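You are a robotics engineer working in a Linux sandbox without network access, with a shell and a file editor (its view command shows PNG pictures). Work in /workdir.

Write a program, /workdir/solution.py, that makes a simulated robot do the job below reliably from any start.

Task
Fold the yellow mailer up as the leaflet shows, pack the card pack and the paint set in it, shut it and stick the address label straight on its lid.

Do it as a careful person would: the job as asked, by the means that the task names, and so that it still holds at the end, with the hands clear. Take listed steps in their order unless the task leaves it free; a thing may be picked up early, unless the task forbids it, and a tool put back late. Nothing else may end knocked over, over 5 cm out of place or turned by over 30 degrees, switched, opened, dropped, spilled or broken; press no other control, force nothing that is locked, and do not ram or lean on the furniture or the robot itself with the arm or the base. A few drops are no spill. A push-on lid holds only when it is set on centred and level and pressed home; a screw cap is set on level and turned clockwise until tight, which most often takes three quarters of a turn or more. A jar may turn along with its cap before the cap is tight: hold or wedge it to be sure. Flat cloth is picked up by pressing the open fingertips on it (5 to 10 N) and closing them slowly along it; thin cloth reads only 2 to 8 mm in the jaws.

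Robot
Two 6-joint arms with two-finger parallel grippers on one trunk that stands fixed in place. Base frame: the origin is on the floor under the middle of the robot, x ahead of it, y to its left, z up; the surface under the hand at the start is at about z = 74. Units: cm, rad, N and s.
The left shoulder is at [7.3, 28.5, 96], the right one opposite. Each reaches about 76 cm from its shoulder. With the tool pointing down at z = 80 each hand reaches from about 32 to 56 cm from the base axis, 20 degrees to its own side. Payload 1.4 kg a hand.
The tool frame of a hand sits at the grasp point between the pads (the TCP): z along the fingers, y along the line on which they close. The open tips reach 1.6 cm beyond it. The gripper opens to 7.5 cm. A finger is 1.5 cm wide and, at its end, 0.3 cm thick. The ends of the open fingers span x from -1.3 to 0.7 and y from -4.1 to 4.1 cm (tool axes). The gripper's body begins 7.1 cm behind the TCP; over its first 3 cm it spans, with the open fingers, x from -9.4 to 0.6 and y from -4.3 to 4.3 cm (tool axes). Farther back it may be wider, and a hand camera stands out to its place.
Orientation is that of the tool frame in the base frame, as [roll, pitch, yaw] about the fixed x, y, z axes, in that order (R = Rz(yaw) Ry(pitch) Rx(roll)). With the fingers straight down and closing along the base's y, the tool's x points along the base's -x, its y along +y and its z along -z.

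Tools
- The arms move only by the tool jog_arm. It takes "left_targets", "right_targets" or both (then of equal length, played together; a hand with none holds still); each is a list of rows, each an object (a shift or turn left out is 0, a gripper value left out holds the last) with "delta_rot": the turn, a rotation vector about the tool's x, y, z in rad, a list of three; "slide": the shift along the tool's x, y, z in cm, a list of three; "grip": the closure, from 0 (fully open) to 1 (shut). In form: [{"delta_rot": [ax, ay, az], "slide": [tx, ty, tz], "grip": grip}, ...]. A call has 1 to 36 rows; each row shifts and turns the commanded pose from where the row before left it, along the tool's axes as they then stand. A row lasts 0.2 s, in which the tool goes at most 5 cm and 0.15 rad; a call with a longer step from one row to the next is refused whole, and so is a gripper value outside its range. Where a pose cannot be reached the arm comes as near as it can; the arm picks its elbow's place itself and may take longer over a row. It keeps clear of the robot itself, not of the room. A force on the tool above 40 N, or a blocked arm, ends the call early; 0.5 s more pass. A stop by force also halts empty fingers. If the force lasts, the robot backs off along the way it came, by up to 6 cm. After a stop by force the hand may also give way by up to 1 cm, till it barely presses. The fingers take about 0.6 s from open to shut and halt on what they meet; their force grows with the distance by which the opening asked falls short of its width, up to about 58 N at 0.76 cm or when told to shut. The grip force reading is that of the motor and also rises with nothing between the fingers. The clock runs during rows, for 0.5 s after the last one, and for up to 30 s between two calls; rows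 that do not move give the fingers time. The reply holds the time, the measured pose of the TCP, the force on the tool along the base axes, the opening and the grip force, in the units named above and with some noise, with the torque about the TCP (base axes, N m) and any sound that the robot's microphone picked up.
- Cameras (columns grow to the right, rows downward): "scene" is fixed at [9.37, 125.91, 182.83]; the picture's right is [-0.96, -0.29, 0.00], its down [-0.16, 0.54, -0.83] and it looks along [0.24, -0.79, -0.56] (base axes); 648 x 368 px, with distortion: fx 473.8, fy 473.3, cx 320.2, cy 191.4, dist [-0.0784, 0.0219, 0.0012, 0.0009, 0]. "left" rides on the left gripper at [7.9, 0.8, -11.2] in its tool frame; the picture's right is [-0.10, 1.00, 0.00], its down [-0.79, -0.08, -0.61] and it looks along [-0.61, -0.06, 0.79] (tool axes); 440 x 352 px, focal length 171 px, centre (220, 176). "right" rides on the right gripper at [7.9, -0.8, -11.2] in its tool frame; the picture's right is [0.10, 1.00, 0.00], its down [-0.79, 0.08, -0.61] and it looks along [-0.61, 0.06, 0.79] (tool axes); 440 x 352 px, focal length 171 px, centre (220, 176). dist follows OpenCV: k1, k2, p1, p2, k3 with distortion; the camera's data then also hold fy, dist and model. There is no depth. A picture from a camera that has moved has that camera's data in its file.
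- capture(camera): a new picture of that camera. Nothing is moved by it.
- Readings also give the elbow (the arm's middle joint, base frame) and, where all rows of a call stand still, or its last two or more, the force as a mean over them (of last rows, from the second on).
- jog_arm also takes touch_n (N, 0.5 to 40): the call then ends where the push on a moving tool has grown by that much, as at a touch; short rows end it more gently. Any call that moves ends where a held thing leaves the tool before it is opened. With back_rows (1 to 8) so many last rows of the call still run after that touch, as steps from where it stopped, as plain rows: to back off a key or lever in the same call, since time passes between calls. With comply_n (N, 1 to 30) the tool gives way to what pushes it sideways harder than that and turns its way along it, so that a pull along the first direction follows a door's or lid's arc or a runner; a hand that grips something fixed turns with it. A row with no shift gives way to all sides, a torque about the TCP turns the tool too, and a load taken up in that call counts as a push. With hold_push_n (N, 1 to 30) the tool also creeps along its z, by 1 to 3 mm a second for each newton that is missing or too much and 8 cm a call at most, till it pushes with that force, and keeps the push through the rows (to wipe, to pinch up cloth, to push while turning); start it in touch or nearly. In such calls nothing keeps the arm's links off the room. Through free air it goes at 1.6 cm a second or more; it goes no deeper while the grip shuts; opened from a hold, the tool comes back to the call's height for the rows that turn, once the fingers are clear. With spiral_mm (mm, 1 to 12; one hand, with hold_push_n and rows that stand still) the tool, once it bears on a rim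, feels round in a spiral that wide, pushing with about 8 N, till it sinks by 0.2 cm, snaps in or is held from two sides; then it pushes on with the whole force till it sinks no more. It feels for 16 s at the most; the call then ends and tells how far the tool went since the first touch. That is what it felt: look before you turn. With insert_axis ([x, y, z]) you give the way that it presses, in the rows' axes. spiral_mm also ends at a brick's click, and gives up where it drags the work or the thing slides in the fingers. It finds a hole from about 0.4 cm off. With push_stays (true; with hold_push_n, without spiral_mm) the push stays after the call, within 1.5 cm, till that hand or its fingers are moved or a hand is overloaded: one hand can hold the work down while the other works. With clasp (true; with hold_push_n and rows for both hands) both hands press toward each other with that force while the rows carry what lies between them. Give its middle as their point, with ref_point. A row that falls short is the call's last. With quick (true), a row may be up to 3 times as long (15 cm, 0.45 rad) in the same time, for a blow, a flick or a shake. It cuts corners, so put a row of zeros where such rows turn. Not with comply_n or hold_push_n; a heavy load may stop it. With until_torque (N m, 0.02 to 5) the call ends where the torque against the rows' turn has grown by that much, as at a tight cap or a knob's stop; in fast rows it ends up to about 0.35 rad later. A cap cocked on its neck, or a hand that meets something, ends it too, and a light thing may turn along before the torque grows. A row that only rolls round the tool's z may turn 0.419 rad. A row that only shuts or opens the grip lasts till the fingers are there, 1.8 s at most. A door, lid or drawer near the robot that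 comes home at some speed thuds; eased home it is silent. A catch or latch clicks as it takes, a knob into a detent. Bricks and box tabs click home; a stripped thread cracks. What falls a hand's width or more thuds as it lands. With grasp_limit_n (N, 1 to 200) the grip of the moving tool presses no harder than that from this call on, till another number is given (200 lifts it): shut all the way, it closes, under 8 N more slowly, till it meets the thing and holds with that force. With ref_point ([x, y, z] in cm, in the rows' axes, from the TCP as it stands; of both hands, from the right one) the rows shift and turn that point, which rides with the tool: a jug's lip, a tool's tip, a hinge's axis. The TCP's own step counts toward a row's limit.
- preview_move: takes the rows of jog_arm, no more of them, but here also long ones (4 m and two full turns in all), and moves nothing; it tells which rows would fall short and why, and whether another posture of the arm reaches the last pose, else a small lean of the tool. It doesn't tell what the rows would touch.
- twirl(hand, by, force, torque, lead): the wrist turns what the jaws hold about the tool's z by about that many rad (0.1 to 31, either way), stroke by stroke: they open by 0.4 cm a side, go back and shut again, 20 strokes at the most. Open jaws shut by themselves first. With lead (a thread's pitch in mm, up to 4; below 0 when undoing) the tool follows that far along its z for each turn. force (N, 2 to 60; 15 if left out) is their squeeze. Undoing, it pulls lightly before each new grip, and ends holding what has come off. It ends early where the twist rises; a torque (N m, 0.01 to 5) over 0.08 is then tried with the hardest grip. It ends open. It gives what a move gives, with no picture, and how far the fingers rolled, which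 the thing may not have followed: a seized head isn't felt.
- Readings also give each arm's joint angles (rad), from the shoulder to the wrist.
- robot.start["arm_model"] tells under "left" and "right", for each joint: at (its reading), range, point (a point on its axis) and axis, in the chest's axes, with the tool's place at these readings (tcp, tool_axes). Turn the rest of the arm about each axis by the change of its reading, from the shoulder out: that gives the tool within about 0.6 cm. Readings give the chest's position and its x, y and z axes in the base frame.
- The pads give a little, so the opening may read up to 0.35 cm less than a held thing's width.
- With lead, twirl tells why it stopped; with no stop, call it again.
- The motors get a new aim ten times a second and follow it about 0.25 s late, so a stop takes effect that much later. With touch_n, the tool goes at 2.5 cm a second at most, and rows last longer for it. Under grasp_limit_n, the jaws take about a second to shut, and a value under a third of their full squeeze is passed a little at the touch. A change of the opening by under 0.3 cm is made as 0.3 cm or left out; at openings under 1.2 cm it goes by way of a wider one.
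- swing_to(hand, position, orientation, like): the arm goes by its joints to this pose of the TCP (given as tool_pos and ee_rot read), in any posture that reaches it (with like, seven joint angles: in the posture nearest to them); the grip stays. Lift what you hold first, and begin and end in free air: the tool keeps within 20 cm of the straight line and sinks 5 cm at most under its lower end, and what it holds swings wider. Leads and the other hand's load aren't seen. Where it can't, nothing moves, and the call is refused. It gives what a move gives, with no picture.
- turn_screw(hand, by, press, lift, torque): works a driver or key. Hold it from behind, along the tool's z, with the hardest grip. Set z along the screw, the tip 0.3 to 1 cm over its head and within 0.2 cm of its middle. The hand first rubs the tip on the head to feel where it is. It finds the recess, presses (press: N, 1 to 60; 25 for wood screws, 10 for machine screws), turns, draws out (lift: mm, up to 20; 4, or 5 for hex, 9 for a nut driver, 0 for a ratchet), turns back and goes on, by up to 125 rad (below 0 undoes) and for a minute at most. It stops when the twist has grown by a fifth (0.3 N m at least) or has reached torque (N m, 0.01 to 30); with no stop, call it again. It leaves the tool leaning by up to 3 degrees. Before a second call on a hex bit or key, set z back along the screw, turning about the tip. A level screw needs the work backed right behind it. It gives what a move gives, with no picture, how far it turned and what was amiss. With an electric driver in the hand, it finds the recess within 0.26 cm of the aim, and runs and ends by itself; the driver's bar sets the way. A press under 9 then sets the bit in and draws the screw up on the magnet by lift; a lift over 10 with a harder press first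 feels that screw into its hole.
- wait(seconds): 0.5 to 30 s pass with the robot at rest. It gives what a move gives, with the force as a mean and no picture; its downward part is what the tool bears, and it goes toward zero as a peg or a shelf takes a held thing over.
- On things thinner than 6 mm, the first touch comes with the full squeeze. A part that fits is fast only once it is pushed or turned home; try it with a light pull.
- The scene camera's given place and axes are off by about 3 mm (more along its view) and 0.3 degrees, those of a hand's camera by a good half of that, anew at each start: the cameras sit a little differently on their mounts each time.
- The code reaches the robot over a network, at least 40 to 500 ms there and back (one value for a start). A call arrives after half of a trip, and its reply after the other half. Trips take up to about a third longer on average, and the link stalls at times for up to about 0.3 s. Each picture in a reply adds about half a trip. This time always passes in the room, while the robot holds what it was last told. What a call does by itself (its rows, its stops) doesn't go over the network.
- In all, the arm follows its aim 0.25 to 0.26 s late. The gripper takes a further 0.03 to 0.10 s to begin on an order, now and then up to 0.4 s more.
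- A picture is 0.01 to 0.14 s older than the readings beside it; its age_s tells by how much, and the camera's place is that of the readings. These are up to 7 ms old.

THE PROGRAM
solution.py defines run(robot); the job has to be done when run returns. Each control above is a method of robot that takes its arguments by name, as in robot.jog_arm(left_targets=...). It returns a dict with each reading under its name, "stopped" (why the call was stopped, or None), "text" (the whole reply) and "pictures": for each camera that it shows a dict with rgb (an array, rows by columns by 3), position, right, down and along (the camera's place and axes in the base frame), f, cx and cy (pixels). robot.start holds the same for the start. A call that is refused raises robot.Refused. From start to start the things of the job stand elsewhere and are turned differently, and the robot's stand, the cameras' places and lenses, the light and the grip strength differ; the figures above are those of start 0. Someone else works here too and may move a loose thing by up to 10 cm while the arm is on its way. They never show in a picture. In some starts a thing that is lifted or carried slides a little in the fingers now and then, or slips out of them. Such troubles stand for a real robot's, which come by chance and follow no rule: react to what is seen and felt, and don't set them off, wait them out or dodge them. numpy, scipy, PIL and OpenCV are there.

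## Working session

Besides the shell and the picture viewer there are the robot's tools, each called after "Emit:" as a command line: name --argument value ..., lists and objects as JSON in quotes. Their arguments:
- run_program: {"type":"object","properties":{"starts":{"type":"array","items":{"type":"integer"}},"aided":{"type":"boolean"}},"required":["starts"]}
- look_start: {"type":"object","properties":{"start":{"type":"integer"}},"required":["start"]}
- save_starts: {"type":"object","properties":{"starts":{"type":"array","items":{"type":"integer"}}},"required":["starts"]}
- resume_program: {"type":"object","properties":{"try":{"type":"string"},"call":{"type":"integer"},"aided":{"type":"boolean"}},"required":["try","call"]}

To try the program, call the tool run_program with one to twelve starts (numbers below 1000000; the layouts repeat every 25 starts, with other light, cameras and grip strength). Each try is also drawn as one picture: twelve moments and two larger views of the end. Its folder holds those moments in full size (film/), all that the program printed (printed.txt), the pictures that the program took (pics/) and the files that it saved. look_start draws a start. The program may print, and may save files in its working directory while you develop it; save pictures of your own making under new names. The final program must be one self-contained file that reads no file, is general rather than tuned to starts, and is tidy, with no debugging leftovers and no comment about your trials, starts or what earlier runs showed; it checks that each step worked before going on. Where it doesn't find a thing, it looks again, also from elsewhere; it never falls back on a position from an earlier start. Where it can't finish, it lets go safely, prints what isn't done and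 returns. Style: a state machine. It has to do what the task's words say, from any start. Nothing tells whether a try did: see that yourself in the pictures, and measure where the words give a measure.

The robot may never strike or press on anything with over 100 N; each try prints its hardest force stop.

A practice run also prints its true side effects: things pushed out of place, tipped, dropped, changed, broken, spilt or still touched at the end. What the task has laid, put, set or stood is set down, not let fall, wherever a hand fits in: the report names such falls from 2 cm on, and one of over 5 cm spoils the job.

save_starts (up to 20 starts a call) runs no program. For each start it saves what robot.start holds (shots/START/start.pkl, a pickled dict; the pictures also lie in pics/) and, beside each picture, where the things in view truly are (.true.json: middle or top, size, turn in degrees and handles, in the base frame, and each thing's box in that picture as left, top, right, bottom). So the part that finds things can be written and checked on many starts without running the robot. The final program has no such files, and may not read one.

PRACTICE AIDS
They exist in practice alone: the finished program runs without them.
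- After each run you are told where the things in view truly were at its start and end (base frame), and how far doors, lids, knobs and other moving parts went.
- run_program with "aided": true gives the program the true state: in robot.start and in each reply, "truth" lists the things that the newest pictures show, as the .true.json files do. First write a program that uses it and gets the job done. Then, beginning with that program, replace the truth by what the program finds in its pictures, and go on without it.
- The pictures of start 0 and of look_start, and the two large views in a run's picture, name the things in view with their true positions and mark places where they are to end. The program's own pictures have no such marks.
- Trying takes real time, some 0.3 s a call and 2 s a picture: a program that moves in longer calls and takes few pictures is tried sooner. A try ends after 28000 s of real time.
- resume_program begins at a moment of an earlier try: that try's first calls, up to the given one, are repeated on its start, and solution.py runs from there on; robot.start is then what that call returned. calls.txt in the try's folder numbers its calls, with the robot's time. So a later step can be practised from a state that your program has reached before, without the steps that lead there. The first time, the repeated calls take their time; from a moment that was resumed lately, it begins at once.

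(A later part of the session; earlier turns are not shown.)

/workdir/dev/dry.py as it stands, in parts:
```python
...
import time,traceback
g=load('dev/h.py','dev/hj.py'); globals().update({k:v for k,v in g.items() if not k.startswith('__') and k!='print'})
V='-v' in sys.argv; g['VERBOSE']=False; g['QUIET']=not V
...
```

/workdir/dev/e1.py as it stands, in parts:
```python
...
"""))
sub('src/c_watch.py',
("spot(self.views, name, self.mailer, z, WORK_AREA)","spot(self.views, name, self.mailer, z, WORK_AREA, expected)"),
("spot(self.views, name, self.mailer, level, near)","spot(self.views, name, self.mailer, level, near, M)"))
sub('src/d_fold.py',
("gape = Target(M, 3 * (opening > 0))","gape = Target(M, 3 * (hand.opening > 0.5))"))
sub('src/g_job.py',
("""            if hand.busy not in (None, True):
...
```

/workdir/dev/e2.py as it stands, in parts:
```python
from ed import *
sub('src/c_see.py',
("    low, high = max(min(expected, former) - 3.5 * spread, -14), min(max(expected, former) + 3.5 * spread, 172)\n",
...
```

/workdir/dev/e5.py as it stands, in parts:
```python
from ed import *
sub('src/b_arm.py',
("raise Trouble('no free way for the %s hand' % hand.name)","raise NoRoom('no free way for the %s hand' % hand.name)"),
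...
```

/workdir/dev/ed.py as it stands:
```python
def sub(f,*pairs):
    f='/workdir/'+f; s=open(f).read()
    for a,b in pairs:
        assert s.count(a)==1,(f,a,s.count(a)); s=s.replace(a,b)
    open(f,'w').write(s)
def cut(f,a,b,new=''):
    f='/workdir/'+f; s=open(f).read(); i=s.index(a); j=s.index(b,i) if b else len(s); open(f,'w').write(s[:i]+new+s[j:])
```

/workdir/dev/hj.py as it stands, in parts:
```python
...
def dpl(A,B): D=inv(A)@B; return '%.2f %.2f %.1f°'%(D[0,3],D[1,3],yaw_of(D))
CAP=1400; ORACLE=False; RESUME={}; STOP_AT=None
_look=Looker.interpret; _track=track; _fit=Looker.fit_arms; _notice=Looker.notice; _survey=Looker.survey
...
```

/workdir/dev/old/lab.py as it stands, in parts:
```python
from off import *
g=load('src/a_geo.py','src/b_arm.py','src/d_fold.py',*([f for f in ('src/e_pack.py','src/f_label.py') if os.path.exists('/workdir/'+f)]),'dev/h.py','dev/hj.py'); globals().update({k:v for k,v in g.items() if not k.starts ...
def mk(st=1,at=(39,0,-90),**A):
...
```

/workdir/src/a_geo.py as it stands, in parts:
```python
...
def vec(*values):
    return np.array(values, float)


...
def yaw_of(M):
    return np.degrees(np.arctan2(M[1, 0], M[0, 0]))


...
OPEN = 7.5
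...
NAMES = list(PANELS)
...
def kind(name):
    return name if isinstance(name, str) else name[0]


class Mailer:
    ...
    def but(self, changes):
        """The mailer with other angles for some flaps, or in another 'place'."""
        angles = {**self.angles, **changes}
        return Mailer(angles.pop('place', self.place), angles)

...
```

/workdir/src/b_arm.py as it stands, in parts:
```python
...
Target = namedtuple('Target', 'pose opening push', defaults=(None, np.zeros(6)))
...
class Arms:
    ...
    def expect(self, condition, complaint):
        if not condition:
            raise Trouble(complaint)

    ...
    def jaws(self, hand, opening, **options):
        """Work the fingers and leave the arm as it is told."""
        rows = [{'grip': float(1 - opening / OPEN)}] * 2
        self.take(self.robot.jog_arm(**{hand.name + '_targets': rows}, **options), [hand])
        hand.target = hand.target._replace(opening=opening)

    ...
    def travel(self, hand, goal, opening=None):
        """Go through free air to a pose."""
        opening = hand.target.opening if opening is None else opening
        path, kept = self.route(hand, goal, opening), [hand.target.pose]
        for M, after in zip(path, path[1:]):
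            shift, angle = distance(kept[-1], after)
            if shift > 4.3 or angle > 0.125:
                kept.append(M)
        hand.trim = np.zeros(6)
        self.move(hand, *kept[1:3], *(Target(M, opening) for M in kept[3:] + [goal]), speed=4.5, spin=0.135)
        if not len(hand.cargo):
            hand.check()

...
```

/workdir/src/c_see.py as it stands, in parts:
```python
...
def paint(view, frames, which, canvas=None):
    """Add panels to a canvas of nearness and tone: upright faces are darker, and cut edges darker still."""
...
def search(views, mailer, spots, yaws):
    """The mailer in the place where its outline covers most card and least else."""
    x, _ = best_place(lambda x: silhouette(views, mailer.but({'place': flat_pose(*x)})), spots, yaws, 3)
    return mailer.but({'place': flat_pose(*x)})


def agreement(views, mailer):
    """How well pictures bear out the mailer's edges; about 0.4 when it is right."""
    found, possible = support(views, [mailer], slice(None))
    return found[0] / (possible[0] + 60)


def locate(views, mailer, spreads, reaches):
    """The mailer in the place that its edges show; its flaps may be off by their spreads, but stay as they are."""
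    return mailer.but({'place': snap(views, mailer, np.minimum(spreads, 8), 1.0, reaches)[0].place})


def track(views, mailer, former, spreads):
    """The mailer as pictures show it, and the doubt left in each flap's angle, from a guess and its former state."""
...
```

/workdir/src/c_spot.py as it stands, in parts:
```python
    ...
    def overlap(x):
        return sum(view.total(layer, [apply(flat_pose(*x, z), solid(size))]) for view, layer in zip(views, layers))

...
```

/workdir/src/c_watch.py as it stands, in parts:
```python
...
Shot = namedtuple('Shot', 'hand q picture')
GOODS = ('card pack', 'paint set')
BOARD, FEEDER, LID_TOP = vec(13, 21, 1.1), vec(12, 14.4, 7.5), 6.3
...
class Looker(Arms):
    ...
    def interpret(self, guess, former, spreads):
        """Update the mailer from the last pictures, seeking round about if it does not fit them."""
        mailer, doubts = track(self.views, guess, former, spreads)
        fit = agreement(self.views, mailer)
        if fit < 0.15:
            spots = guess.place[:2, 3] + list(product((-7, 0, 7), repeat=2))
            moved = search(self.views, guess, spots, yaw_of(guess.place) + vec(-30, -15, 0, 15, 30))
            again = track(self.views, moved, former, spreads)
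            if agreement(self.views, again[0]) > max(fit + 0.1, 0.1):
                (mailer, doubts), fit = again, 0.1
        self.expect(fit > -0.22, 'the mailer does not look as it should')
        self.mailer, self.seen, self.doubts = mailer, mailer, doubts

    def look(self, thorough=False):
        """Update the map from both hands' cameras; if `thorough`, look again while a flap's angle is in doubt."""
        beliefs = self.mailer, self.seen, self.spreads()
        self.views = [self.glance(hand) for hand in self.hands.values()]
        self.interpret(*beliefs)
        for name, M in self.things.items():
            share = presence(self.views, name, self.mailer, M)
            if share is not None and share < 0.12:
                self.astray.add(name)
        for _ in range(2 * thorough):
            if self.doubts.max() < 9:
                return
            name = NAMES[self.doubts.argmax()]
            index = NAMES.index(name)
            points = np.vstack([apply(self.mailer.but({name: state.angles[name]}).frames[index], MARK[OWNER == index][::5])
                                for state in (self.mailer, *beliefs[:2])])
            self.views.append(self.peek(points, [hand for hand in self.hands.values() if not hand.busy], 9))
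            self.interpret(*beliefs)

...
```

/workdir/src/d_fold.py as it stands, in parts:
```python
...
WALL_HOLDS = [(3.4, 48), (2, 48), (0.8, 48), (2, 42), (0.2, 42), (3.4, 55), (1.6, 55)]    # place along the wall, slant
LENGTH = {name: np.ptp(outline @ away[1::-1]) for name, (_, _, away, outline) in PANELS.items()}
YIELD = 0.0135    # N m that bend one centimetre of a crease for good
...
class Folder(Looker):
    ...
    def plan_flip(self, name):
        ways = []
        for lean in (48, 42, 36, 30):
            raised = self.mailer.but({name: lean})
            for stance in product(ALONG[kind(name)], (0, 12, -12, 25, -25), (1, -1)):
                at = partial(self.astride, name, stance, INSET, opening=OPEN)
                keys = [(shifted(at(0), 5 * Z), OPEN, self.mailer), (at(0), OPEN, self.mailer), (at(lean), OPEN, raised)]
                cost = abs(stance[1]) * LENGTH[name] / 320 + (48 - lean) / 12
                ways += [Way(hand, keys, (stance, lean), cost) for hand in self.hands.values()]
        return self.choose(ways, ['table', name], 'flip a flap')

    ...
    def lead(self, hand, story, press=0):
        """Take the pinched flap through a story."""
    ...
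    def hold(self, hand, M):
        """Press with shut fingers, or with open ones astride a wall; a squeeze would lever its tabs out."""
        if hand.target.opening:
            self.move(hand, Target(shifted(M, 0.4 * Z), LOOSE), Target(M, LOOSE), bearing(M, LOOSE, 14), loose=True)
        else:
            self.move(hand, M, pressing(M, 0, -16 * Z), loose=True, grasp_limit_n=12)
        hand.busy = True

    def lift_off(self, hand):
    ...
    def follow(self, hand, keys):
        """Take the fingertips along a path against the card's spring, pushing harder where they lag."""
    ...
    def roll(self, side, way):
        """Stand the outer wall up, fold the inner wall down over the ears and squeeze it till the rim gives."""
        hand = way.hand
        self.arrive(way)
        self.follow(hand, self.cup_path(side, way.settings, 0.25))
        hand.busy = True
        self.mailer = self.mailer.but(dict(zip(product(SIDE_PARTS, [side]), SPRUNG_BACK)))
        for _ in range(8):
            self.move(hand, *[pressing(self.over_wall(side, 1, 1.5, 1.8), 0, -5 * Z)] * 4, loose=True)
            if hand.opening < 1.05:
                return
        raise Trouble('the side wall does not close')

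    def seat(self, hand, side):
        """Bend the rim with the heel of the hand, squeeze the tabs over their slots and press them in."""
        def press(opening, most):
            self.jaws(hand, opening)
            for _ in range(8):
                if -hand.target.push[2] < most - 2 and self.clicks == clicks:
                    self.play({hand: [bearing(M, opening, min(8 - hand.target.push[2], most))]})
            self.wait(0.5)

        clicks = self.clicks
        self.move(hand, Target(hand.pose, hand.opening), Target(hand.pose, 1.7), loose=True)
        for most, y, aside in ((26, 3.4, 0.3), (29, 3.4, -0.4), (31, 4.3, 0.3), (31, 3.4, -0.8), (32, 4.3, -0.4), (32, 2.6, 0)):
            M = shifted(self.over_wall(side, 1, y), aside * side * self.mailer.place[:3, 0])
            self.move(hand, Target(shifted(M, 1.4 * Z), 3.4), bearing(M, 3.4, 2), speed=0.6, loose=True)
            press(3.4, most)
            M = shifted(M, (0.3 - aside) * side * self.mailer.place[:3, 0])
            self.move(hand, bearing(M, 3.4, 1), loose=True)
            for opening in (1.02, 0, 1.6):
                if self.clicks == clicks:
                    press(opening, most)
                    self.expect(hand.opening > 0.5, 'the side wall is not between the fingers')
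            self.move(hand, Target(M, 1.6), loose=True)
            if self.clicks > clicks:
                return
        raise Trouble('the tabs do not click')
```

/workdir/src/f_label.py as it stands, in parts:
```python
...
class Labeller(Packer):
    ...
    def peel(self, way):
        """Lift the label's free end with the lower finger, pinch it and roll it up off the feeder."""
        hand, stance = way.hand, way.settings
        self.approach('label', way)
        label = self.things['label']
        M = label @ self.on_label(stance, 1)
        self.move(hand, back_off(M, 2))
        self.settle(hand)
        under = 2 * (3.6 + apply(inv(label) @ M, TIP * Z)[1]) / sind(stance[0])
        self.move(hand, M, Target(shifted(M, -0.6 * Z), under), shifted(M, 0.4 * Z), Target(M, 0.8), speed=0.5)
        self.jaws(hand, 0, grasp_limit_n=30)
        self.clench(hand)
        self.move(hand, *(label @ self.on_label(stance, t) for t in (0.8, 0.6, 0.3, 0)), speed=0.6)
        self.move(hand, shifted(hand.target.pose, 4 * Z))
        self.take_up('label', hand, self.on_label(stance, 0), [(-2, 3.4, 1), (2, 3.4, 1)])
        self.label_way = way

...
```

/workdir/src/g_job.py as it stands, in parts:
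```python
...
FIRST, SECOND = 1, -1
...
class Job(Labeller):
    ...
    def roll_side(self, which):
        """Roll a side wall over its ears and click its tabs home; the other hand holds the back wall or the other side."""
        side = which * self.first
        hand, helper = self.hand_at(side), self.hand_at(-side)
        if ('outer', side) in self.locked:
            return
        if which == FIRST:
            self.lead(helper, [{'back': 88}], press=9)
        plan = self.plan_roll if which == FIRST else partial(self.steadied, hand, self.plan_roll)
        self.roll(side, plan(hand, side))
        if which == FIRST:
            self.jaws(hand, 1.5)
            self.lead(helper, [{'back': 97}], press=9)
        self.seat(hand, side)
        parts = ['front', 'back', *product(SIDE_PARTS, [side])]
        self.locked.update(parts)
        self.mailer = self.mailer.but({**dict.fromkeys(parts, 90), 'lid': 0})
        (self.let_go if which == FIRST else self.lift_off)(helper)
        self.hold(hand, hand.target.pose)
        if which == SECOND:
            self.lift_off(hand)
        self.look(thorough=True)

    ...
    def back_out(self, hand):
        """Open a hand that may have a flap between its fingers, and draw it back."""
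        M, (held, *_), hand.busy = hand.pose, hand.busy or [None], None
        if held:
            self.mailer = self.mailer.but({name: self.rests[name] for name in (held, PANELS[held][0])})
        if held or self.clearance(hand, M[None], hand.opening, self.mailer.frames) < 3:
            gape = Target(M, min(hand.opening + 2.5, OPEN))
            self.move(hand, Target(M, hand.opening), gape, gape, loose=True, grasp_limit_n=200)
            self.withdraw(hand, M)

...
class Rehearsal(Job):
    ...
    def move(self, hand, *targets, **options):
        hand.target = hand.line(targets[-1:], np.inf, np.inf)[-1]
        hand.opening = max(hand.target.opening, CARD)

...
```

```bash
cd /workdir/dev; cat > e77.py <<'E'
from ed import *
sub('src/c_see.py',('''def locate(views, mailer, spreads, reaches):''','''def overlap(views, mailer):
    """The share of card within the mailer's outline, less its share just outside; about 0.9 when it is right."""
    sums = np.array([(50.0, 50), (0, 50)])
    for view in views:
        _, card, clear = view.halves
        inside = (paint(view, mailer.frames, np.ones(len(NAMES)))[0] > 0).astype(np.uint8)
        masks = inside, cv2.dilate(inside, np.ones((21, 21))) - inside
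        sums += [(np.sum(mask * clear * card), np.sum(mask * clear)) for mask in masks]
    return np.subtract(*sums[:, 0] / sums[:, 1])


def locate(views, mailer, spreads, reaches):'''))
cut('src/c_watch.py',"        mailer, doubts = track(self.views, guess, former, spreads)\n","    def look(self",'''        def follow(start):
            mailer, doubts = track(self.views, start, former, spreads)
            return Fit(mailer, doubts, agreement(self.views, mailer), overlap(self.views, mailer))

        fit = follow(guess)
        if fit.edges < 0.15 and fit.outline < 0.85:
            spots = guess.place[:2, 3] + list(product((-7, 0, 7), repeat=2))
            other = follow(search(self.views, guess, spots, yaw_of(guess.place) + vec(-30, -15, 0, 15, 30)))
            if other.outline > fit.outline + (-0.03 if other.edges > max(fit.edges + 0.1, 0.1) else 0.1):
                fit = other
        self.expect(fit.outline > 0.5, 'the mailer does not look as it should')
        self.mailer, self.seen, self.doubts = fit.mailer, fit.mailer, fit.doubts

''')
sub('src/c_watch.py',("GOODS = ('card pack'","Fit = namedtuple('Fit', 'mailer doubts edges outline')\nGOODS = ('card pack'"))
sub('src/d_fold.py',
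("""                cost = abs(stance[1]) * LENGTH[name] / 320 + (48 - lean) / 12
""","""                toward_ear = kind(name) == 'inner' and stance[0] * name[1] < 0
                cost = abs(abs(stance[1]) - 12) * LENGTH[name] / 320 + (48 - lean) / 12 + 0.6 * toward_ear
"""),
("""        hand.busy = True
        self.mailer = self.mailer.but(dict(zip(""","""        self.mailer = self.mailer.but(dict(zip("""),
("""    def seat(self, hand, side):
        \"\"\"Bend the rim with the heel of the hand, squeeze the tabs over their slots and press them in.\"\"\"
""","""    def seat(self, hand, side):
        \"\"\"Bend the rim with the heel of the hand, squeeze the tabs over their slots and press them in.

        A back wall that the other hand holds has to stand just short of the rim's end.\"\"\"
"""),
("""        clicks = self.clicks
        self.move(hand, Target(hand.pose, hand.opening), Target(hand.pose, 1.7), loose=True)
        for most, y, aside in ((26, 3.4, 0.3), (29, 3.4, -0.4), (31, 4.3, 0.3), (31, 3.4, -0.8), (32, 4.3, -0.4), (32, 2.6, 0)):
""","""        clicks = self.clicks
        self.move(hand, Target(hand.pose, hand.opening), Target(hand.pose, 1.7), loose=True)
        for most, y, aside, back in SEATINGS:
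            if 'back' not in self.locked:
                self.lead(self.other(hand), [{'back': back}], press=9)
"""),
("LENGTH = {name:","""# Tries at the tabs: the heel's force, its place along and across the wall, and where the back wall is led meanwhile.
SEATINGS = [(26, 3.4, 0.3, 91), (29, 3.4, -0.4, 91), (31, 4.3, 0.3, 88), (31, 3.4, -0.8, 94), (32, 4.3, -0.4, 90), (32, 2.6, 0, 97)]
LENGTH = {name:"""))
sub('src/g_job.py',("""        if which == FIRST:
            self.jaws(hand, 1.5)
            self.lead(helper, [{'back': 97}], press=9)
""",""),
("gape = Target(M, min(hand.opening + 2.5, OPEN))","gape = Target(M, OPEN if hand.opening > 0.8 else 3)"))
sub('src/b_arm.py',("""        self.move(hand, *kept[1:3], *(Target(M, opening) for M in kept[3:] + [goal]), speed=4.5, spin=0.135)""",
"""        half = max(len(kept) // 2, 3)
        self.move(hand, *kept[1:half], *(Target(M, opening) for M in kept[half:] + [goal]), speed=4.5, spin=0.135)"""))
sub('src/f_label.py',("Target(M, 0.8), speed=0.5)","Target(M, 0.8), speed=0.5, loose=True)"))
sub('dev/hj.py',("CAP=1400","CAP=1700"))
E
python3 e77.py; ./dall
```

```text
0    [39 -11 -75 fr, 39 -6 -85*] |  cpu 21 sim 791
2   NOWAY left [ 1.27  1.    15  13  2.48 -07] [-05 -08  2.    18  1.32 -0.7 ] [32.24 -9.23 86.46] [31. 30. 95.] cargo 0 | other:4.2 fr/finger0:5.1 | other:3.9 li/finger0:5.9 | other:-6.7 trunk/link8:
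   [38 -8 -75 fr] |  cpu 20 sim 767
4    [39 0 -80*, 39 3 -100*] |  cpu 34 sim 834
6    [37 -8 -85 fr] |  cpu 22 sim 783
8    [41 3 -90*] |  cpu 21 sim 818
10    [40 -12 -75 fr, 39 -8 -90*] |  cpu 28 sim 778
12    [43 -1 -35 fr, 39 3 -115 fr, 39 5 -90*] |  cpu 26 sim 863
14    [39 -10 -85 fr] |  cpu 21 sim 783
16    [39 -14 -85 fr, 39 -7 -90*] |  cpu 25 sim 806
18    [36 -12 -90 Li] |  cpu 24 sim 768
20    [41 -7 -75 fr, 39 -7 -90*] |  cpu 32 sim 784
22    [41 -9 -80 fr] |  cpu 16 sim 779
24    [39 4 -90*] |  cpu 28 sim 778
1    [39 0 -90*] |  cpu 29 sim 763
3    [37 -5 -110 Rbe, 41 0 -90*, 39 0 -100*] |  cpu 35 sim 821
5    [39 -12 -80 fr] |  cpu 21 sim 773
7    [39 -8 -100*] |  cpu 27 sim 772
9    [41 0 -90*] |  cpu 20 sim 795
11    [38 -7 -80 fr] |  cpu 22 sim 796
13    [36 -11 -80 fr, 39 -4 -90*] |  cpu 35 sim 808
15    [35 0 -90*, 41 0 -90*] |  cpu 33 sim 794
17    [39 6 -100 fr] |  cpu 19 sim 786
19    [40 1 -90 Ri, 39 0 -90*] |  cpu 35 sim 769
21    [37 7 -90 fr] |  cpu 29 sim 785
23    [35 -7 -75 Rbe, 39 -11 -75 Ri Rbe] |  cpu 16 sim 773
```

```bash
cd /workdir; grep -A3 "start 2 " dev/d1.txt | cut -c1-150 | tail -2; rm -rf dev/src_bak10; cp -r src dev/src_bak10; dev/mk; df -h /workdir | tail -1
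```

```text
  drags ['38.0 -8.0 -75 fr'] | undone None cpu 20 sim 767
start 4 36.9 -1.1 -111 [23.0, 70.0]
/dev/vda        252G   27G   55G  33% /
```

Emit:
run_program --starts '[96,97,98,99,100,101,102,103,104,105,106,107]' --aided true

```text
start 96: the program ran to its end; ended at 1383 s after 729 calls; force stops 0; side effects: none; picture: runs/077_start96/film.png
truly, at the start (base frame, cm): yellow mailer middle [44.4, 3.1, 74.2], turned -106.0 degrees; card pack middle [45.2, -24.6, 76.0], turned -84.0 degrees; yellow mailer inside top [44.8, 3.0, 74.3], turned -106.0 degrees; paint set middle [55.2, -24.3, 76.0], turned -91.0 degrees; address label middle [51.1, 39.3, 81.5], turned -77.0 degrees; yellow mailer front wall middle [35.8, 5.5, 74.2], turned to -0.0 degrees (shut 90.0, open 0.0); yellow mailer left front ear middle [39.0, 16.6, 74.2], turned to -0.0 degrees (shut 90.0, open 0.0); yellow mailer right front ear middle [32.8, -5.7, 74.2], turned to -0.0 degrees (shut 90.0, open 0.0); yellow mailer left outer wall middle [47.7, 15.0, 74.2], turned to -0.0 degrees (shut 90.0, open 0.0); yellow mailer left wall top middle [48.6, 18.3, 74.2], turned to -0.0 degrees (shut 90.0, open 0.0); yellow mailer left inner wall middle [49.5, 21.5, 74.2], turned to -0.0 degrees (shut 90.0, open 0.0); yellow mailer right outer wall middle [41.1, -8.9, 74.2], turned to 0.0 degrees (shut 90.0, open 0.0); yellow mailer back wall middle [53.0, 0.7, 74.1], turned to 0.0 degrees (shut 90.0, open 0.0); yellow mailer right wall top middle [40.1, -12.1, 74.2], turned to -0.0 degrees (shut 90.0, open 0.0); yellow mailer left back ear middle [56.0, 11.9, 74.1], turned to 0.0 degrees (shut 90.0, open 0.0); yellow mailer right inner wall middle [39.3, -15.3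, 74.2], turned to -0.0 degrees (shut 90.0, open 0.0)
truly, at the end (base frame, cm): address label middle [41.4, 7.4, 80.2], turned -98.0 degrees; yellow mailer left wall top middle [42.5, 16.1, 80.3], turned to 88.1 degrees (shut 90.0, open 0.0); yellow mailer left outer wall middle [42.5, 16.4, 77.2], turned to 89.6 degrees (shut 90.0, open 0.0); yellow mailer left inner wall middle [42.4, 15.7, 77.3], turned to 91.2 degrees (shut 90.0, open 0.0); small goods board middle [50.2, -24.4, 74.5], turned -89.0 degrees; yellow mailer front wall middle [35.3, 8.0, 77.2], turned to 89.2 degrees (shut 90.0, open 0.0); yellow mailer lid middle [41.2, 7.2, 80.0], turned to 91.0 degrees (shut 90.0, open 0.0); label feeder middle [54.8, 40.1, 77.7], turned -77.0 degrees; yellow mailer right wall top middle [39.8, -1.8, 80.3], turned to 89.0 degrees (shut 90.0, open 0.0); yellow mailer right outer wall middle [39.8, -2.1, 77.2], turned to 89.6 degrees (shut 90.0, open 0.0); yellow mailer right inner wall middle [39.9, -1.4, 77.3], turned to 90.4 degrees (shut 90.0, open 0.0); folded painting t-shirt middle [47.0, 61.5, 77.1], turned -89.0 degrees; blue ringed brush middle [67.0, -36.2, 76.1], turned -90.0 degrees; folded painting t-shirt middle [48.0, 61.9, 75.0], turned -91.0 degrees; red ringed brush middle [67.0, -39.3, 76.1], turned -90.0 degrees; yellow ringed brush middle [67.0, -42.4, 76.1], turned -90.0 degrees
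truly, parts that move: yellow mailer front wall turns from 90 (shut) to 0 (open) degrees: -0 at the start, -0 to 145.5 on the way, 89.2 at the end; yellow mailer left front ear turns from 90 (shut) to 0 (open) degrees: -0 at the start, -24.5 to 172 on the way, 89.5 at the end; yellow mailer right front ear turns from 90 (shut) to 0 (open) degrees: -0 at the start, -24.5 to 160.3 on the way, 89.5 at the end; yellow mailer left outer wall turns from 90 (shut) to 0 (open) degrees: -0 at the start, -0.2 to 90.6 on the way, 89.6 at the end; yellow mailer left wall top turns from 90 (shut) to 0 (open) degrees: -0 at the start, -2.3 to 90.1 on the way, 88.1 at the end; yellow mailer left inner wall turns from 90 (shut) to 0 (open) degrees: -0 at the start, -0 to 137.6 on the way, 91.2 at the end; yellow mailer right outer wall turns from 90 (shut) to 0 (open) degrees: 0 at the start, -0.1 to 101.8 on the way, 89.6 at the end; yellow mailer back wall turns from 90 (shut) to 0 (open) degrees: 0 at the start, -0.4 to 92.4 on the way, 91.2 at the end
END None

start 97: the program ran to its end; ended at 1079 s after 694 calls; force stops 0; side effects: none; picture: runs/077_start97/film.png
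truly, at the start (base frame, cm): yellow mailer middle [45.4, -14.4, 74.2], turned -66.0 degrees; card pack middle [43.1, -43.5, 76.0], turned -82.0 degrees; yellow mailer inside top [45.8, -14.3, 74.3], turned -66.0 degrees; paint set middle [53.1, -42.9, 76.0], turned -89.0 degrees; address label middle [52.4, 24.4, 81.5], turned -69.0 degrees; yellow mailer left front ear middle [32.7, -7.3, 74.1], turned to 0.0 degrees (shut 90.0, open 0.0); yellow mailer left inner wall middle [37.8, 3.1, 74.2], turned to -0.0 degrees (shut 90.0, open 0.0); yellow mailer left wall top middle [39.1, 0.1, 74.2], turned to -0.0 degrees (shut 90.0, open 0.0); yellow mailer left outer wall middle [40.5, -3.0, 74.2], turned to -0.0 degrees (shut 90.0, open 0.0); yellow mailer front wall middle [37.3, -18.0, 74.1], turned to 0.0 degrees (shut 90.0, open 0.0); yellow mailer left back ear middle [48.9, -0.2, 74.2], turned to 0.0 degrees (shut 90.0, open 0.0); yellow mailer back wall middle [53.7, -10.8, 74.2], turned to -0.0 degrees (shut 90.0, open 0.0); small goods board middle [48.1, -43.2, 74.6], turned -86.0 degrees; yellow mailer left lid wing middle [57.6, 2.3, 74.2], turned to 0.0 degrees (shut 90.0, open 0.0); yellow mailer right front ear middle [42.0, -28.6, 74.1], turned to -0.0 degrees (shut 90.0, open 0.0); yellow mailer right outer wall middle [50.4, -25.8, 74.2], turned to 0.0 degrees (shut 90.0, open 0.0)
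truly, at the end (base frame, cm): address label middle [46.7, -3.6, 80.2], turned -97.0 degrees; yellow mailer right wall top middle [44.9, -12.8, 80.3], turned to 87.2 degrees (shut 90.0, open 0.0); yellow mailer right outer wall middle [44.8, -13.2, 77.2], turned to 89.6 degrees (shut 90.0, open 0.0); yellow mailer right inner wall middle [44.9, -12.4, 77.3], turned to 92.1 degrees (shut 90.0, open 0.0); small goods board middle [48.1, -43.6, 74.5], turned -87.0 degrees; label feeder middle [55.9, 25.8, 77.7], turned -69.0 degrees; folded painting t-shirt middle [52.0, 46.5, 77.1], turned -89.0 degrees; folded painting t-shirt middle [53.0, 46.9, 75.0], turned -91.0 degrees; yellow mailer lid middle [46.1, -3.9, 80.0], turned to 91.2 degrees (shut 90.0, open 0.0); yellow mailer front wall middle [40.2, -3.1, 77.2], turned to 89.3 degrees (shut 90.0, open 0.0); yellow mailer left wall top middle [47.3, 5.0, 80.2], turned to 92.2 degrees (shut 90.0, open 0.0); yellow mailer left outer wall middle [47.4, 5.4, 77.2], turned to 89.6 degrees (shut 90.0, open 0.0)
truly, parts that move: yellow mailer left front ear turns from 90 (shut) to 0 (open) degrees: 0 at the start, -26.1 to 163.6 on the way, 89.5 at the end; yellow mailer left inner wall turns from 90 (shut) to 0 (open) degrees: -0 at the start, -0 to 136.4 on the way, 87.2 at the end; yellow mailer left wall top turns from 90 (shut) to 0 (open) degrees: -0 at the start, -1.5 to 94 on the way, 92.2 at the end; yellow mailer left outer wall turns from 90 (shut) to 0 (open) degrees: -0 at the start, -0.6 to 102.8 on the way, 89.6 at the end; yellow mailer front wall turns from 90 (shut) to 0 (open) degrees: 0 at the start, 0 to 146 on the way, 89.3 at the end; yellow mailer left back ear turns from 90 (shut) to 0 (open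) degrees: 0 at the start, 0 to 168.2 on the way, 89.5 at the end; yellow mailer back wall turns from 90 (shut) to 0 (open) degrees: -0 at the start, -3.2 to 92.4 on the way, 91.1 at the end; yellow mailer left lid wing turns from 90 (shut) to 0 (open) degrees: 0 at the start, -0.3 to 172 on the way, 94.5 at the end
END None

start 98: the program ran to its end; ended at 1253 s after 694 calls; force stops 0; side effects: none; picture: runs/077_start98/film.png
truly, at the start (base frame, cm): yellow mailer middle [27.9, -4.4, 74.1], turned -97.0 degrees; card pack middle [35.9, -39.3, 76.0], turned 155.0 degrees; yellow mailer inside top [28.3, -4.5, 74.3], turned -97.0 degrees; paint set middle [31.0, -48.1, 76.0], turned 148.0 degrees; address label middle [41.7, 22.4, 81.5], turned -59.0 degrees; yellow mailer left outer wall middle [29.3, 7.9, 74.1], turned to -0.0 degrees (shut 90.0, open 0.0); yellow mailer front wall middle [19.0, -3.4, 74.1], turned to -0.0 degrees (shut 90.0, open 0.0); small goods board middle [33.5, -43.7, 74.5], turned 151.0 degrees; yellow mailer left front ear middle [20.5, 8.2, 74.1], turned to -0.0 degrees (shut 90.0, open 0.0); yellow mailer right inner wall middle [25.6, -23.4, 74.1], turned to 0.0 degrees (shut 90.0, open 0.0); yellow mailer back wall middle [36.8, -5.5, 74.1], turned to -0.0 degrees (shut 90.0, open 0.0); yellow mailer left wall top middle [29.7, 11.3, 74.1], turned to 0.0 degrees (shut 90.0, open 0.0); yellow mailer left back ear middle [38.0, 6.1, 74.1], turned to 0.0 degrees (shut 90.0, open 0.0); yellow mailer right wall top middle [26.0, -20.1, 74.1], turned to 0.0 degrees (shut 90.0, open 0.0); yellow mailer left inner wall middle [30.1, 14.6, 74.1], turned to 0.0 degrees (shut 90.0, open 0.0); yellow mailer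 right outer wall middle [26.4, -16.7, 74.1], turned to -0.0 degrees (shut 90.0, open 0.0)
truly, at the end (base frame, cm): address label middle [42.4, -8.3, 80.2], turned -83.0 degrees; yellow mailer right wall top middle [43.4, -17.4, 80.3], turned to 87.1 degrees (shut 90.0, open 0.0); label feeder middle [45.0, 24.3, 77.7], turned -59.0 degrees; yellow mailer right outer wall middle [43.5, -17.8, 77.2], turned to 89.6 degrees (shut 90.0, open 0.0); yellow mailer right inner wall middle [43.4, -17.0, 77.3], turned to 92.2 degrees (shut 90.0, open 0.0); folded painting t-shirt middle [37.0, 46.5, 77.1], turned -89.0 degrees; small goods board middle [33.5, -43.7, 74.5], turned 151.0 degrees; folded painting t-shirt middle [38.0, 46.9, 75.0], turned -91.0 degrees; yellow mailer front wall middle [36.5, -9.2, 77.2], turned to 89.2 degrees (shut 90.0, open 0.0); yellow mailer lid middle [42.4, -8.5, 80.0], turned to 91.1 degrees (shut 90.0, open 0.0); yellow mailer back wall middle [48.2, -7.8, 77.2], turned to 91.2 degrees (shut 90.0, open 0.0); yellow mailer left wall top middle [41.3, 0.5, 80.3], turned to 89.9 degrees (shut 90.0, open 0.0); yellow mailer left inner wall middle [41.3, 0.1, 77.3], turned to 89.4 degrees (shut 90.0, open 0.0); yellow mailer left outer wall middle [41.2, 0.8, 77.2], turned to 89.5 degrees (shut 90.0, open 0.0); blue ringed brush middle [57.0, -51.2, 76.1], turned -90.0 degrees; red ringed brush middle [57.0, -54.4, 76.1], turned -90.0 degrees
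truly, parts that move: yellow mailer left outer wall turns from 90 (shut) to 0 (open) degrees: -0 at the start, -0.2 to 102 on the way, 89.5 at the end; yellow mailer front wall turns from 90 (shut) to 0 (open) degrees: -0 at the start, -0 to 146.6 on the way, 89.2 at the end; yellow mailer left front ear turns from 90 (shut) to 0 (open) degrees: -0 at the start, -27.7 to 160.3 on the way, 89.5 at the end; yellow mailer right inner wall turns from 90 (shut) to 0 (open) degrees: 0 at the start, -0.1 to 139.6 on the way, 92.2 at the end; yellow mailer back wall turns from 90 (shut) to 0 (open) degrees: -0 at the start, -0.3 to 92.4 on the way, 91.2 at the end; yellow mailer left wall top turns from 90 (shut) to 0 (open) degrees: 0 at the start, -2.3 to 93.6 on the way, 89.9 at the end; yellow mailer left back ear turns from 90 (shut) to 0 (open) degrees: 0 at the start, 0 to 161.2 on the way, 89.5 at the end; yellow mailer right wall top turns from 90 (shut) to 0 (open) degrees: 0 at the start, -2.3 to 89.8 on the way, 87.1 at the end
END None

start 99: the program ran to its end; ended at 1182 s after 655 calls; force stops 0; side effects: none; picture: runs/077_start99/film.png
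truly, at the start (base frame, cm): yellow mailer middle [40.6, 3.6, 74.1], turned -108.0 degrees; card pack middle [39.2, -36.8, 76.0], turned 10.0 degrees; yellow mailer inside top [41.0, 3.4, 74.3], turned -108.0 degrees; paint set middle [38.1, -26.8, 76.0], turned 3.0 degrees; address label middle [48.6, 37.5, 81.5], turned -98.0 degrees; yellow mailer right inner wall middle [34.7, -14.6, 74.1], turned to 0.0 degrees (shut 90.0, open 0.0); yellow mailer front wall middle [32.1, 6.3, 74.1], turned to 0.0 degrees (shut 90.0, open 0.0); yellow mailer right wall top middle [35.7, -11.5, 74.1], turned to 0.0 degrees (shut 90.0, open 0.0); yellow mailer right outer wall middle [36.8, -8.2, 74.1], turned to -0.0 degrees (shut 90.0, open 0.0); yellow mailer left front ear middle [35.8, 17.3, 74.1], turned to -0.0 degrees (shut 90.0, open 0.0); yellow mailer right front ear middle [28.6, -4.8, 74.1], turned to -0.0 degrees (shut 90.0, open 0.0); yellow mailer left outer wall middle [44.4, 15.3, 74.1], turned to -0.0 degrees (shut 90.0, open 0.0); yellow mailer right back ear middle [45.4, -10.2, 74.1], turned to 0.0 degrees (shut 90.0, open 0.0); yellow mailer left wall top middle [45.5, 18.6, 74.1], turned to 0.0 degrees (shut 90.0, open 0.0); yellow mailer left inner wall middle [46.5, 21.7, 74.1], turned to 0.0 degrees (shut 90.0, open 0.0); small goods board middle [38.7, -31.8, 74.5], turned 6.0 degrees
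truly, at the end (base frame, cm): address label middle [43.9, 4.3, 80.2], turned -88.0 degrees; small goods board middle [38.7, -31.8, 74.5], turned 6.0 degrees; yellow mailer left wall top middle [43.5, 13.5, 80.3], turned to 80.4 degrees (shut 90.0, open 0.0); yellow mailer left outer wall middle [43.4, 13.8, 77.2], turned to 89.6 degrees (shut 90.0, open 0.0); yellow mailer left inner wall middle [43.5, 13.1, 77.4], turned to 98.9 degrees (shut 90.0, open 0.0); label feeder middle [52.4, 37.0, 77.7], turned -98.0 degrees; yellow mailer right wall top middle [43.9, -4.6, 80.3], turned to 82.6 degrees (shut 90.0, open 0.0); yellow mailer lid middle [43.7, 4.5, 80.0], turned to 91.2 degrees (shut 90.0, open 0.0); yellow mailer front wall middle [37.7, 4.3, 77.2], turned to 89.3 degrees (shut 90.0, open 0.0); yellow mailer right outer wall middle [43.9, -4.9, 77.2], turned to 89.6 degrees (shut 90.0, open 0.0); yellow mailer right inner wall middle [43.9, -4.2, 77.3], turned to 96.7 degrees (shut 90.0, open 0.0); folded painting t-shirt middle [47.0, 56.5, 77.1], turned -89.0 degrees; folded painting t-shirt middle [48.0, 56.9, 75.0], turned -91.0 degrees; blue ringed brush middle [67.0, -41.2, 76.1], turned -90.0 degrees; red ringed brush middle [67.0, -44.3, 76.1], turned -90.0 degrees; yellow ringed brush middle [67.0, -47.4, 76.1], turned -90.0 degrees
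truly, parts that move: yellow mailer right inner wall turns from 90 (shut) to 0 (open) degrees: 0 at the start, -5.6 to 136.1 on the way, 96.7 at the end; yellow mailer front wall turns from 90 (shut) to 0 (open) degrees: 0 at the start, 0 to 144.8 on the way, 89.3 at the end; yellow mailer right wall top turns from 90 (shut) to 0 (open) degrees: 0 at the start, -2.6 to 85.5 on the way, 82.6 at the end; yellow mailer right outer wall turns from 90 (shut) to 0 (open) degrees: -0 at the start, -0.2 to 102.3 on the way, 89.6 at the end; yellow mailer left front ear turns from 90 (shut) to 0 (open) degrees: -0 at the start, -22.7 to 171.4 on the way, 89.5 at the end; yellow mailer right front ear turns from 90 (shut) to 0 (open) degrees: -0 at the start, -22.7 to 159.8 on the way, 89.5 at the end; yellow mailer left outer wall turns from 90 (shut) to 0 (open) degrees: -0 at the start, -0.2 to 90.6 on the way, 89.6 at the end; yellow mailer right back ear turns from 90 (shut) to 0 (open) degrees: 0 at the start, 0 to 161.8 on the way, 89.5 at the end
END None

start 100: the program ran to its end; ended at 1019 s after 657 calls; force stops 0; side effects: none; picture: runs/077_start100/film.png
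truly, at the start (base frame, cm): yellow mailer middle [45.9, -10.2, 74.1], turned -168.0 degrees; card pack middle [36.8, -51.2, 76.0], turned -77.0 degrees; yellow mailer inside top [46.0, -10.5, 74.3], turned -168.0 degrees; paint set middle [46.7, -49.7, 76.0], turned -84.0 degrees; address label middle [38.2, 21.8, 81.5], turned -115.0 degrees; folded painting t-shirt middle [47.0, 41.5, 77.1], turned -89.0 degrees; folded painting t-shirt middle [48.0, 41.9, 75.0], turned -91.0 degrees; label feeder middle [41.6, 20.1, 77.7], turned -115.0 degrees; yellow mailer right lid wing middle [39.5, -29.8, 74.1], turned to 0.0 degrees (shut 90.0, open 0.0); yellow mailer right back ear middle [36.4, -21.2, 74.1], turned to 0.0 degrees (shut 90.0, open 0.0); yellow mailer right inner wall middle [27.2, -14.2, 74.1], turned to -0.0 degrees (shut 90.0, open 0.0); small goods board middle [41.8, -50.4, 74.5], turned -81.0 degrees; yellow mailer right wall top middle [30.5, -13.5, 74.1], turned to -0.0 degrees (shut 90.0, open 0.0); yellow mailer lid middle [49.7, -27.5, 74.1], turned to -0.0 degrees (shut 90.0, open 0.0); yellow mailer right outer wall middle [33.8, -12.8, 74.1], turned to -0.0 degrees (shut 90.0, open 0.0); yellow mailer tuck flap middle [51.5, -35.7, 74.1], turned to -0.0 degrees (shut 90.0, open 0.0)
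truly, at the end (base frame, cm): address label middle [44.4, -6.6, 80.2], turned -91.0 degrees; label feeder middle [41.6, 20.2, 77.7], turned -115.0 degrees; yellow mailer right wall top middle [43.5, -15.9, 80.3], turned to 87.1 degrees (shut 90.0, open 0.0); yellow mailer right outer wall middle [43.4, -16.3, 77.2], turned to 89.6 degrees (shut 90.0, open 0.0); yellow mailer right inner wall middle [43.5, -15.5, 77.3], turned to 92.2 degrees (shut 90.0, open 0.0); folded painting t-shirt middle [47.0, 41.5, 77.1], turned -89.0 degrees; folded painting t-shirt middle [48.0, 41.9, 75.0], turned -91.0 degrees; yellow mailer front wall middle [37.7, -6.8, 77.2], turned to 89.3 degrees (shut 90.0, open 0.0); yellow mailer lid middle [43.7, -6.9, 80.0], turned to 91.2 degrees (shut 90.0, open 0.0); small goods board middle [41.8, -50.4, 74.5], turned -81.0 degrees; yellow mailer left wall top middle [43.9, 2.1, 80.3], turned to 90.3 degrees (shut 90.0, open 0.0); yellow mailer left outer wall middle [43.9, 2.4, 77.2], turned to 89.6 degrees (shut 90.0, open 0.0); yellow mailer left inner wall middle [43.9, 1.7, 77.2], turned to 89.1 degrees (shut 90.0, open 0.0)
truly, parts that move: yellow mailer right lid wing turns from 90 (shut) to 0 (open) degrees: 0 at the start, 0 to 155.4 on the way, 89 at the end; yellow mailer right back ear turns from 90 (shut) to 0 (open) degrees: 0 at the start, 0 to 166.4 on the way, 89.5 at the end; yellow mailer right inner wall turns from 90 (shut) to 0 (open) degrees: -0 at the start, -0 to 137.6 on the way, 92.2 at the end; yellow mailer right wall top turns from 90 (shut) to 0 (open) degrees: -0 at the start, -2.3 to 89.6 on the way, 87.1 at the end; yellow mailer lid turns from 90 (shut) to 0 (open) degrees: -0 at the start, -7.9 to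 91.2 on the way, 91.2 at the end; yellow mailer right outer wall turns from 90 (shut) to 0 (open) degrees: -0 at the start, -0.2 to 90.5 on the way, 89.6 at the end; yellow mailer tuck flap turns from 90 (shut) to 0 (open) degrees: -0 at the start, -0 to 139.5 on the way, 88.4 at the end; yellow mailer back wall turns from 90 (shut) to 0 (open) degrees: -0 at the start, -0.5 to 92.3 on the way, 91.1 at the end
END None

start 101: the program ran to its end; ended at 1022 s after 673 calls; force stops 0; side effects: none; picture: runs/077_start101/film.png
truly, at the start (base frame, cm): yellow mailer middle [36.7, 1.4, 74.1], turned -88.0 degrees; card pack middle [44.5, -31.8, 76.0], turned -172.0 degrees; yellow mailer inside top [37.1, 1.4, 74.3], turned -88.0 degrees; paint set middle [45.1, -41.8, 76.0], turned -179.0 degrees; address label middle [42.7, 30.3, 81.5], turned -73.0 degrees; yellow mailer left front ear middle [27.6, 12.8, 74.1], turned to -0.0 degrees (shut 90.0, open 0.0); yellow mailer front wall middle [27.8, 1.2, 74.1], turned to 0.0 degrees (shut 90.0, open 0.0); yellow mailer right front ear middle [28.2, -10.4, 74.1], turned to -0.0 degrees (shut 90.0, open 0.0); yellow mailer right inner wall middle [37.2, -17.7, 74.1], turned to 0.0 degrees (shut 90.0, open 0.0); yellow mailer right wall top middle [37.1, -14.3, 74.1], turned to 0.0 degrees (shut 90.0, open 0.0); yellow mailer right outer wall middle [37.1, -11.0, 74.1], turned to -0.0 degrees (shut 90.0, open 0.0); yellow mailer left outer wall middle [36.4, 13.8, 74.1], turned to -0.0 degrees (shut 90.0, open 0.0); yellow mailer left wall top middle [36.3, 17.2, 74.1], turned to 0.0 degrees (shut 90.0, open 0.0); yellow mailer left inner wall middle [36.2, 20.5, 74.1], turned to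 0.0 degrees (shut 90.0, open 0.0); yellow mailer right back ear middle [45.8, -9.9, 74.1], turned to 0.0 degrees (shut 90.0, open 0.0); yellow mailer left back ear middle [45.2, 13.3, 74.1], turned to 0.0 degrees (shut 90.0, open 0.0)
truly, at the end (base frame, cm): address label middle [45.8, 2.2, 80.2], turned -84.0 degrees; label feeder middle [46.3, 31.5, 77.7], turned -73.0 degrees; small goods board middle [44.8, -36.8, 74.5], turned -176.0 degrees; yellow mailer left wall top middle [44.3, 10.7, 80.3], turned to 87.8 degrees (shut 90.0, open 0.0); folded painting t-shirt middle [42.0, 51.5, 77.1], turned -89.0 degrees; yellow mailer left outer wall middle [44.3, 11.0, 77.2], turned to 89.6 degrees (shut 90.0, open 0.0); yellow mailer right wall top middle [45.7, -7.3, 80.3], turned to 82.8 degrees (shut 90.0, open 0.0); yellow mailer left inner wall middle [44.4, 10.3, 77.3], turned to 91.5 degrees (shut 90.0, open 0.0); yellow mailer right outer wall middle [45.8, -7.7, 77.2], turned to 89.6 degrees (shut 90.0, open 0.0); folded painting t-shirt middle [43.0, 51.9, 75.0], turned -91.0 degrees; yellow mailer right inner wall middle [45.7, -7.0, 77.3], turned to 96.4 degrees (shut 90.0, open 0.0); yellow mailer front wall middle [39.1, 1.2, 77.2], turned to 89.3 degrees (shut 90.0, open 0.0); yellow mailer lid middle [45.1, 1.7, 80.0], turned to 91.2 degrees (shut 90.0, open 0.0); blue ringed brush middle [62.0, -46.2, 76.1], turned -90.0 degrees; red ringed brush middle [62.0, -49.3, 76.1], turned -90.0 degrees; yellow ringed brush middle [62.0, -52.4, 76.1], turned -90.0 degrees
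truly, parts that move: yellow mailer left front ear turns from 90 (shut) to 0 (open) degrees: -0 at the start, -28 to 160 on the way, 89.5 at the end; yellow mailer front wall turns from 90 (shut) to 0 (open) degrees: 0 at the start, 0 to 147.2 on the way, 89.3 at the end; yellow mailer right front ear turns from 90 (shut) to 0 (open) degrees: -0 at the start, -28 to 168.2 on the way, 89.5 at the end; yellow mailer right inner wall turns from 90 (shut) to 0 (open) degrees: 0 at the start, 0 to 140 on the way, 96.4 at the end; yellow mailer right wall top turns from 90 (shut) to 0 (open) degrees: 0 at the start, -2.1 to 88.6 on the way, 82.8 at the end; yellow mailer right outer wall turns from 90 (shut) to 0 (open) degrees: -0 at the start, -0.2 to 90.6 on the way, 89.6 at the end; yellow mailer left outer wall turns from 90 (shut) to 0 (open) degrees: -0 at the start, -0.3 to 101.3 on the way, 89.6 at the end; yellow mailer left wall top turns from 90 (shut) to 0 (open) degrees: 0 at the start, -2.3 to 91.2 on the way, 87.8 at the end
END None

start 102: the program ran to its end; ended at 1160 s after 734 calls; force stops 0; side effects: none; picture: runs/077_start102/film.png
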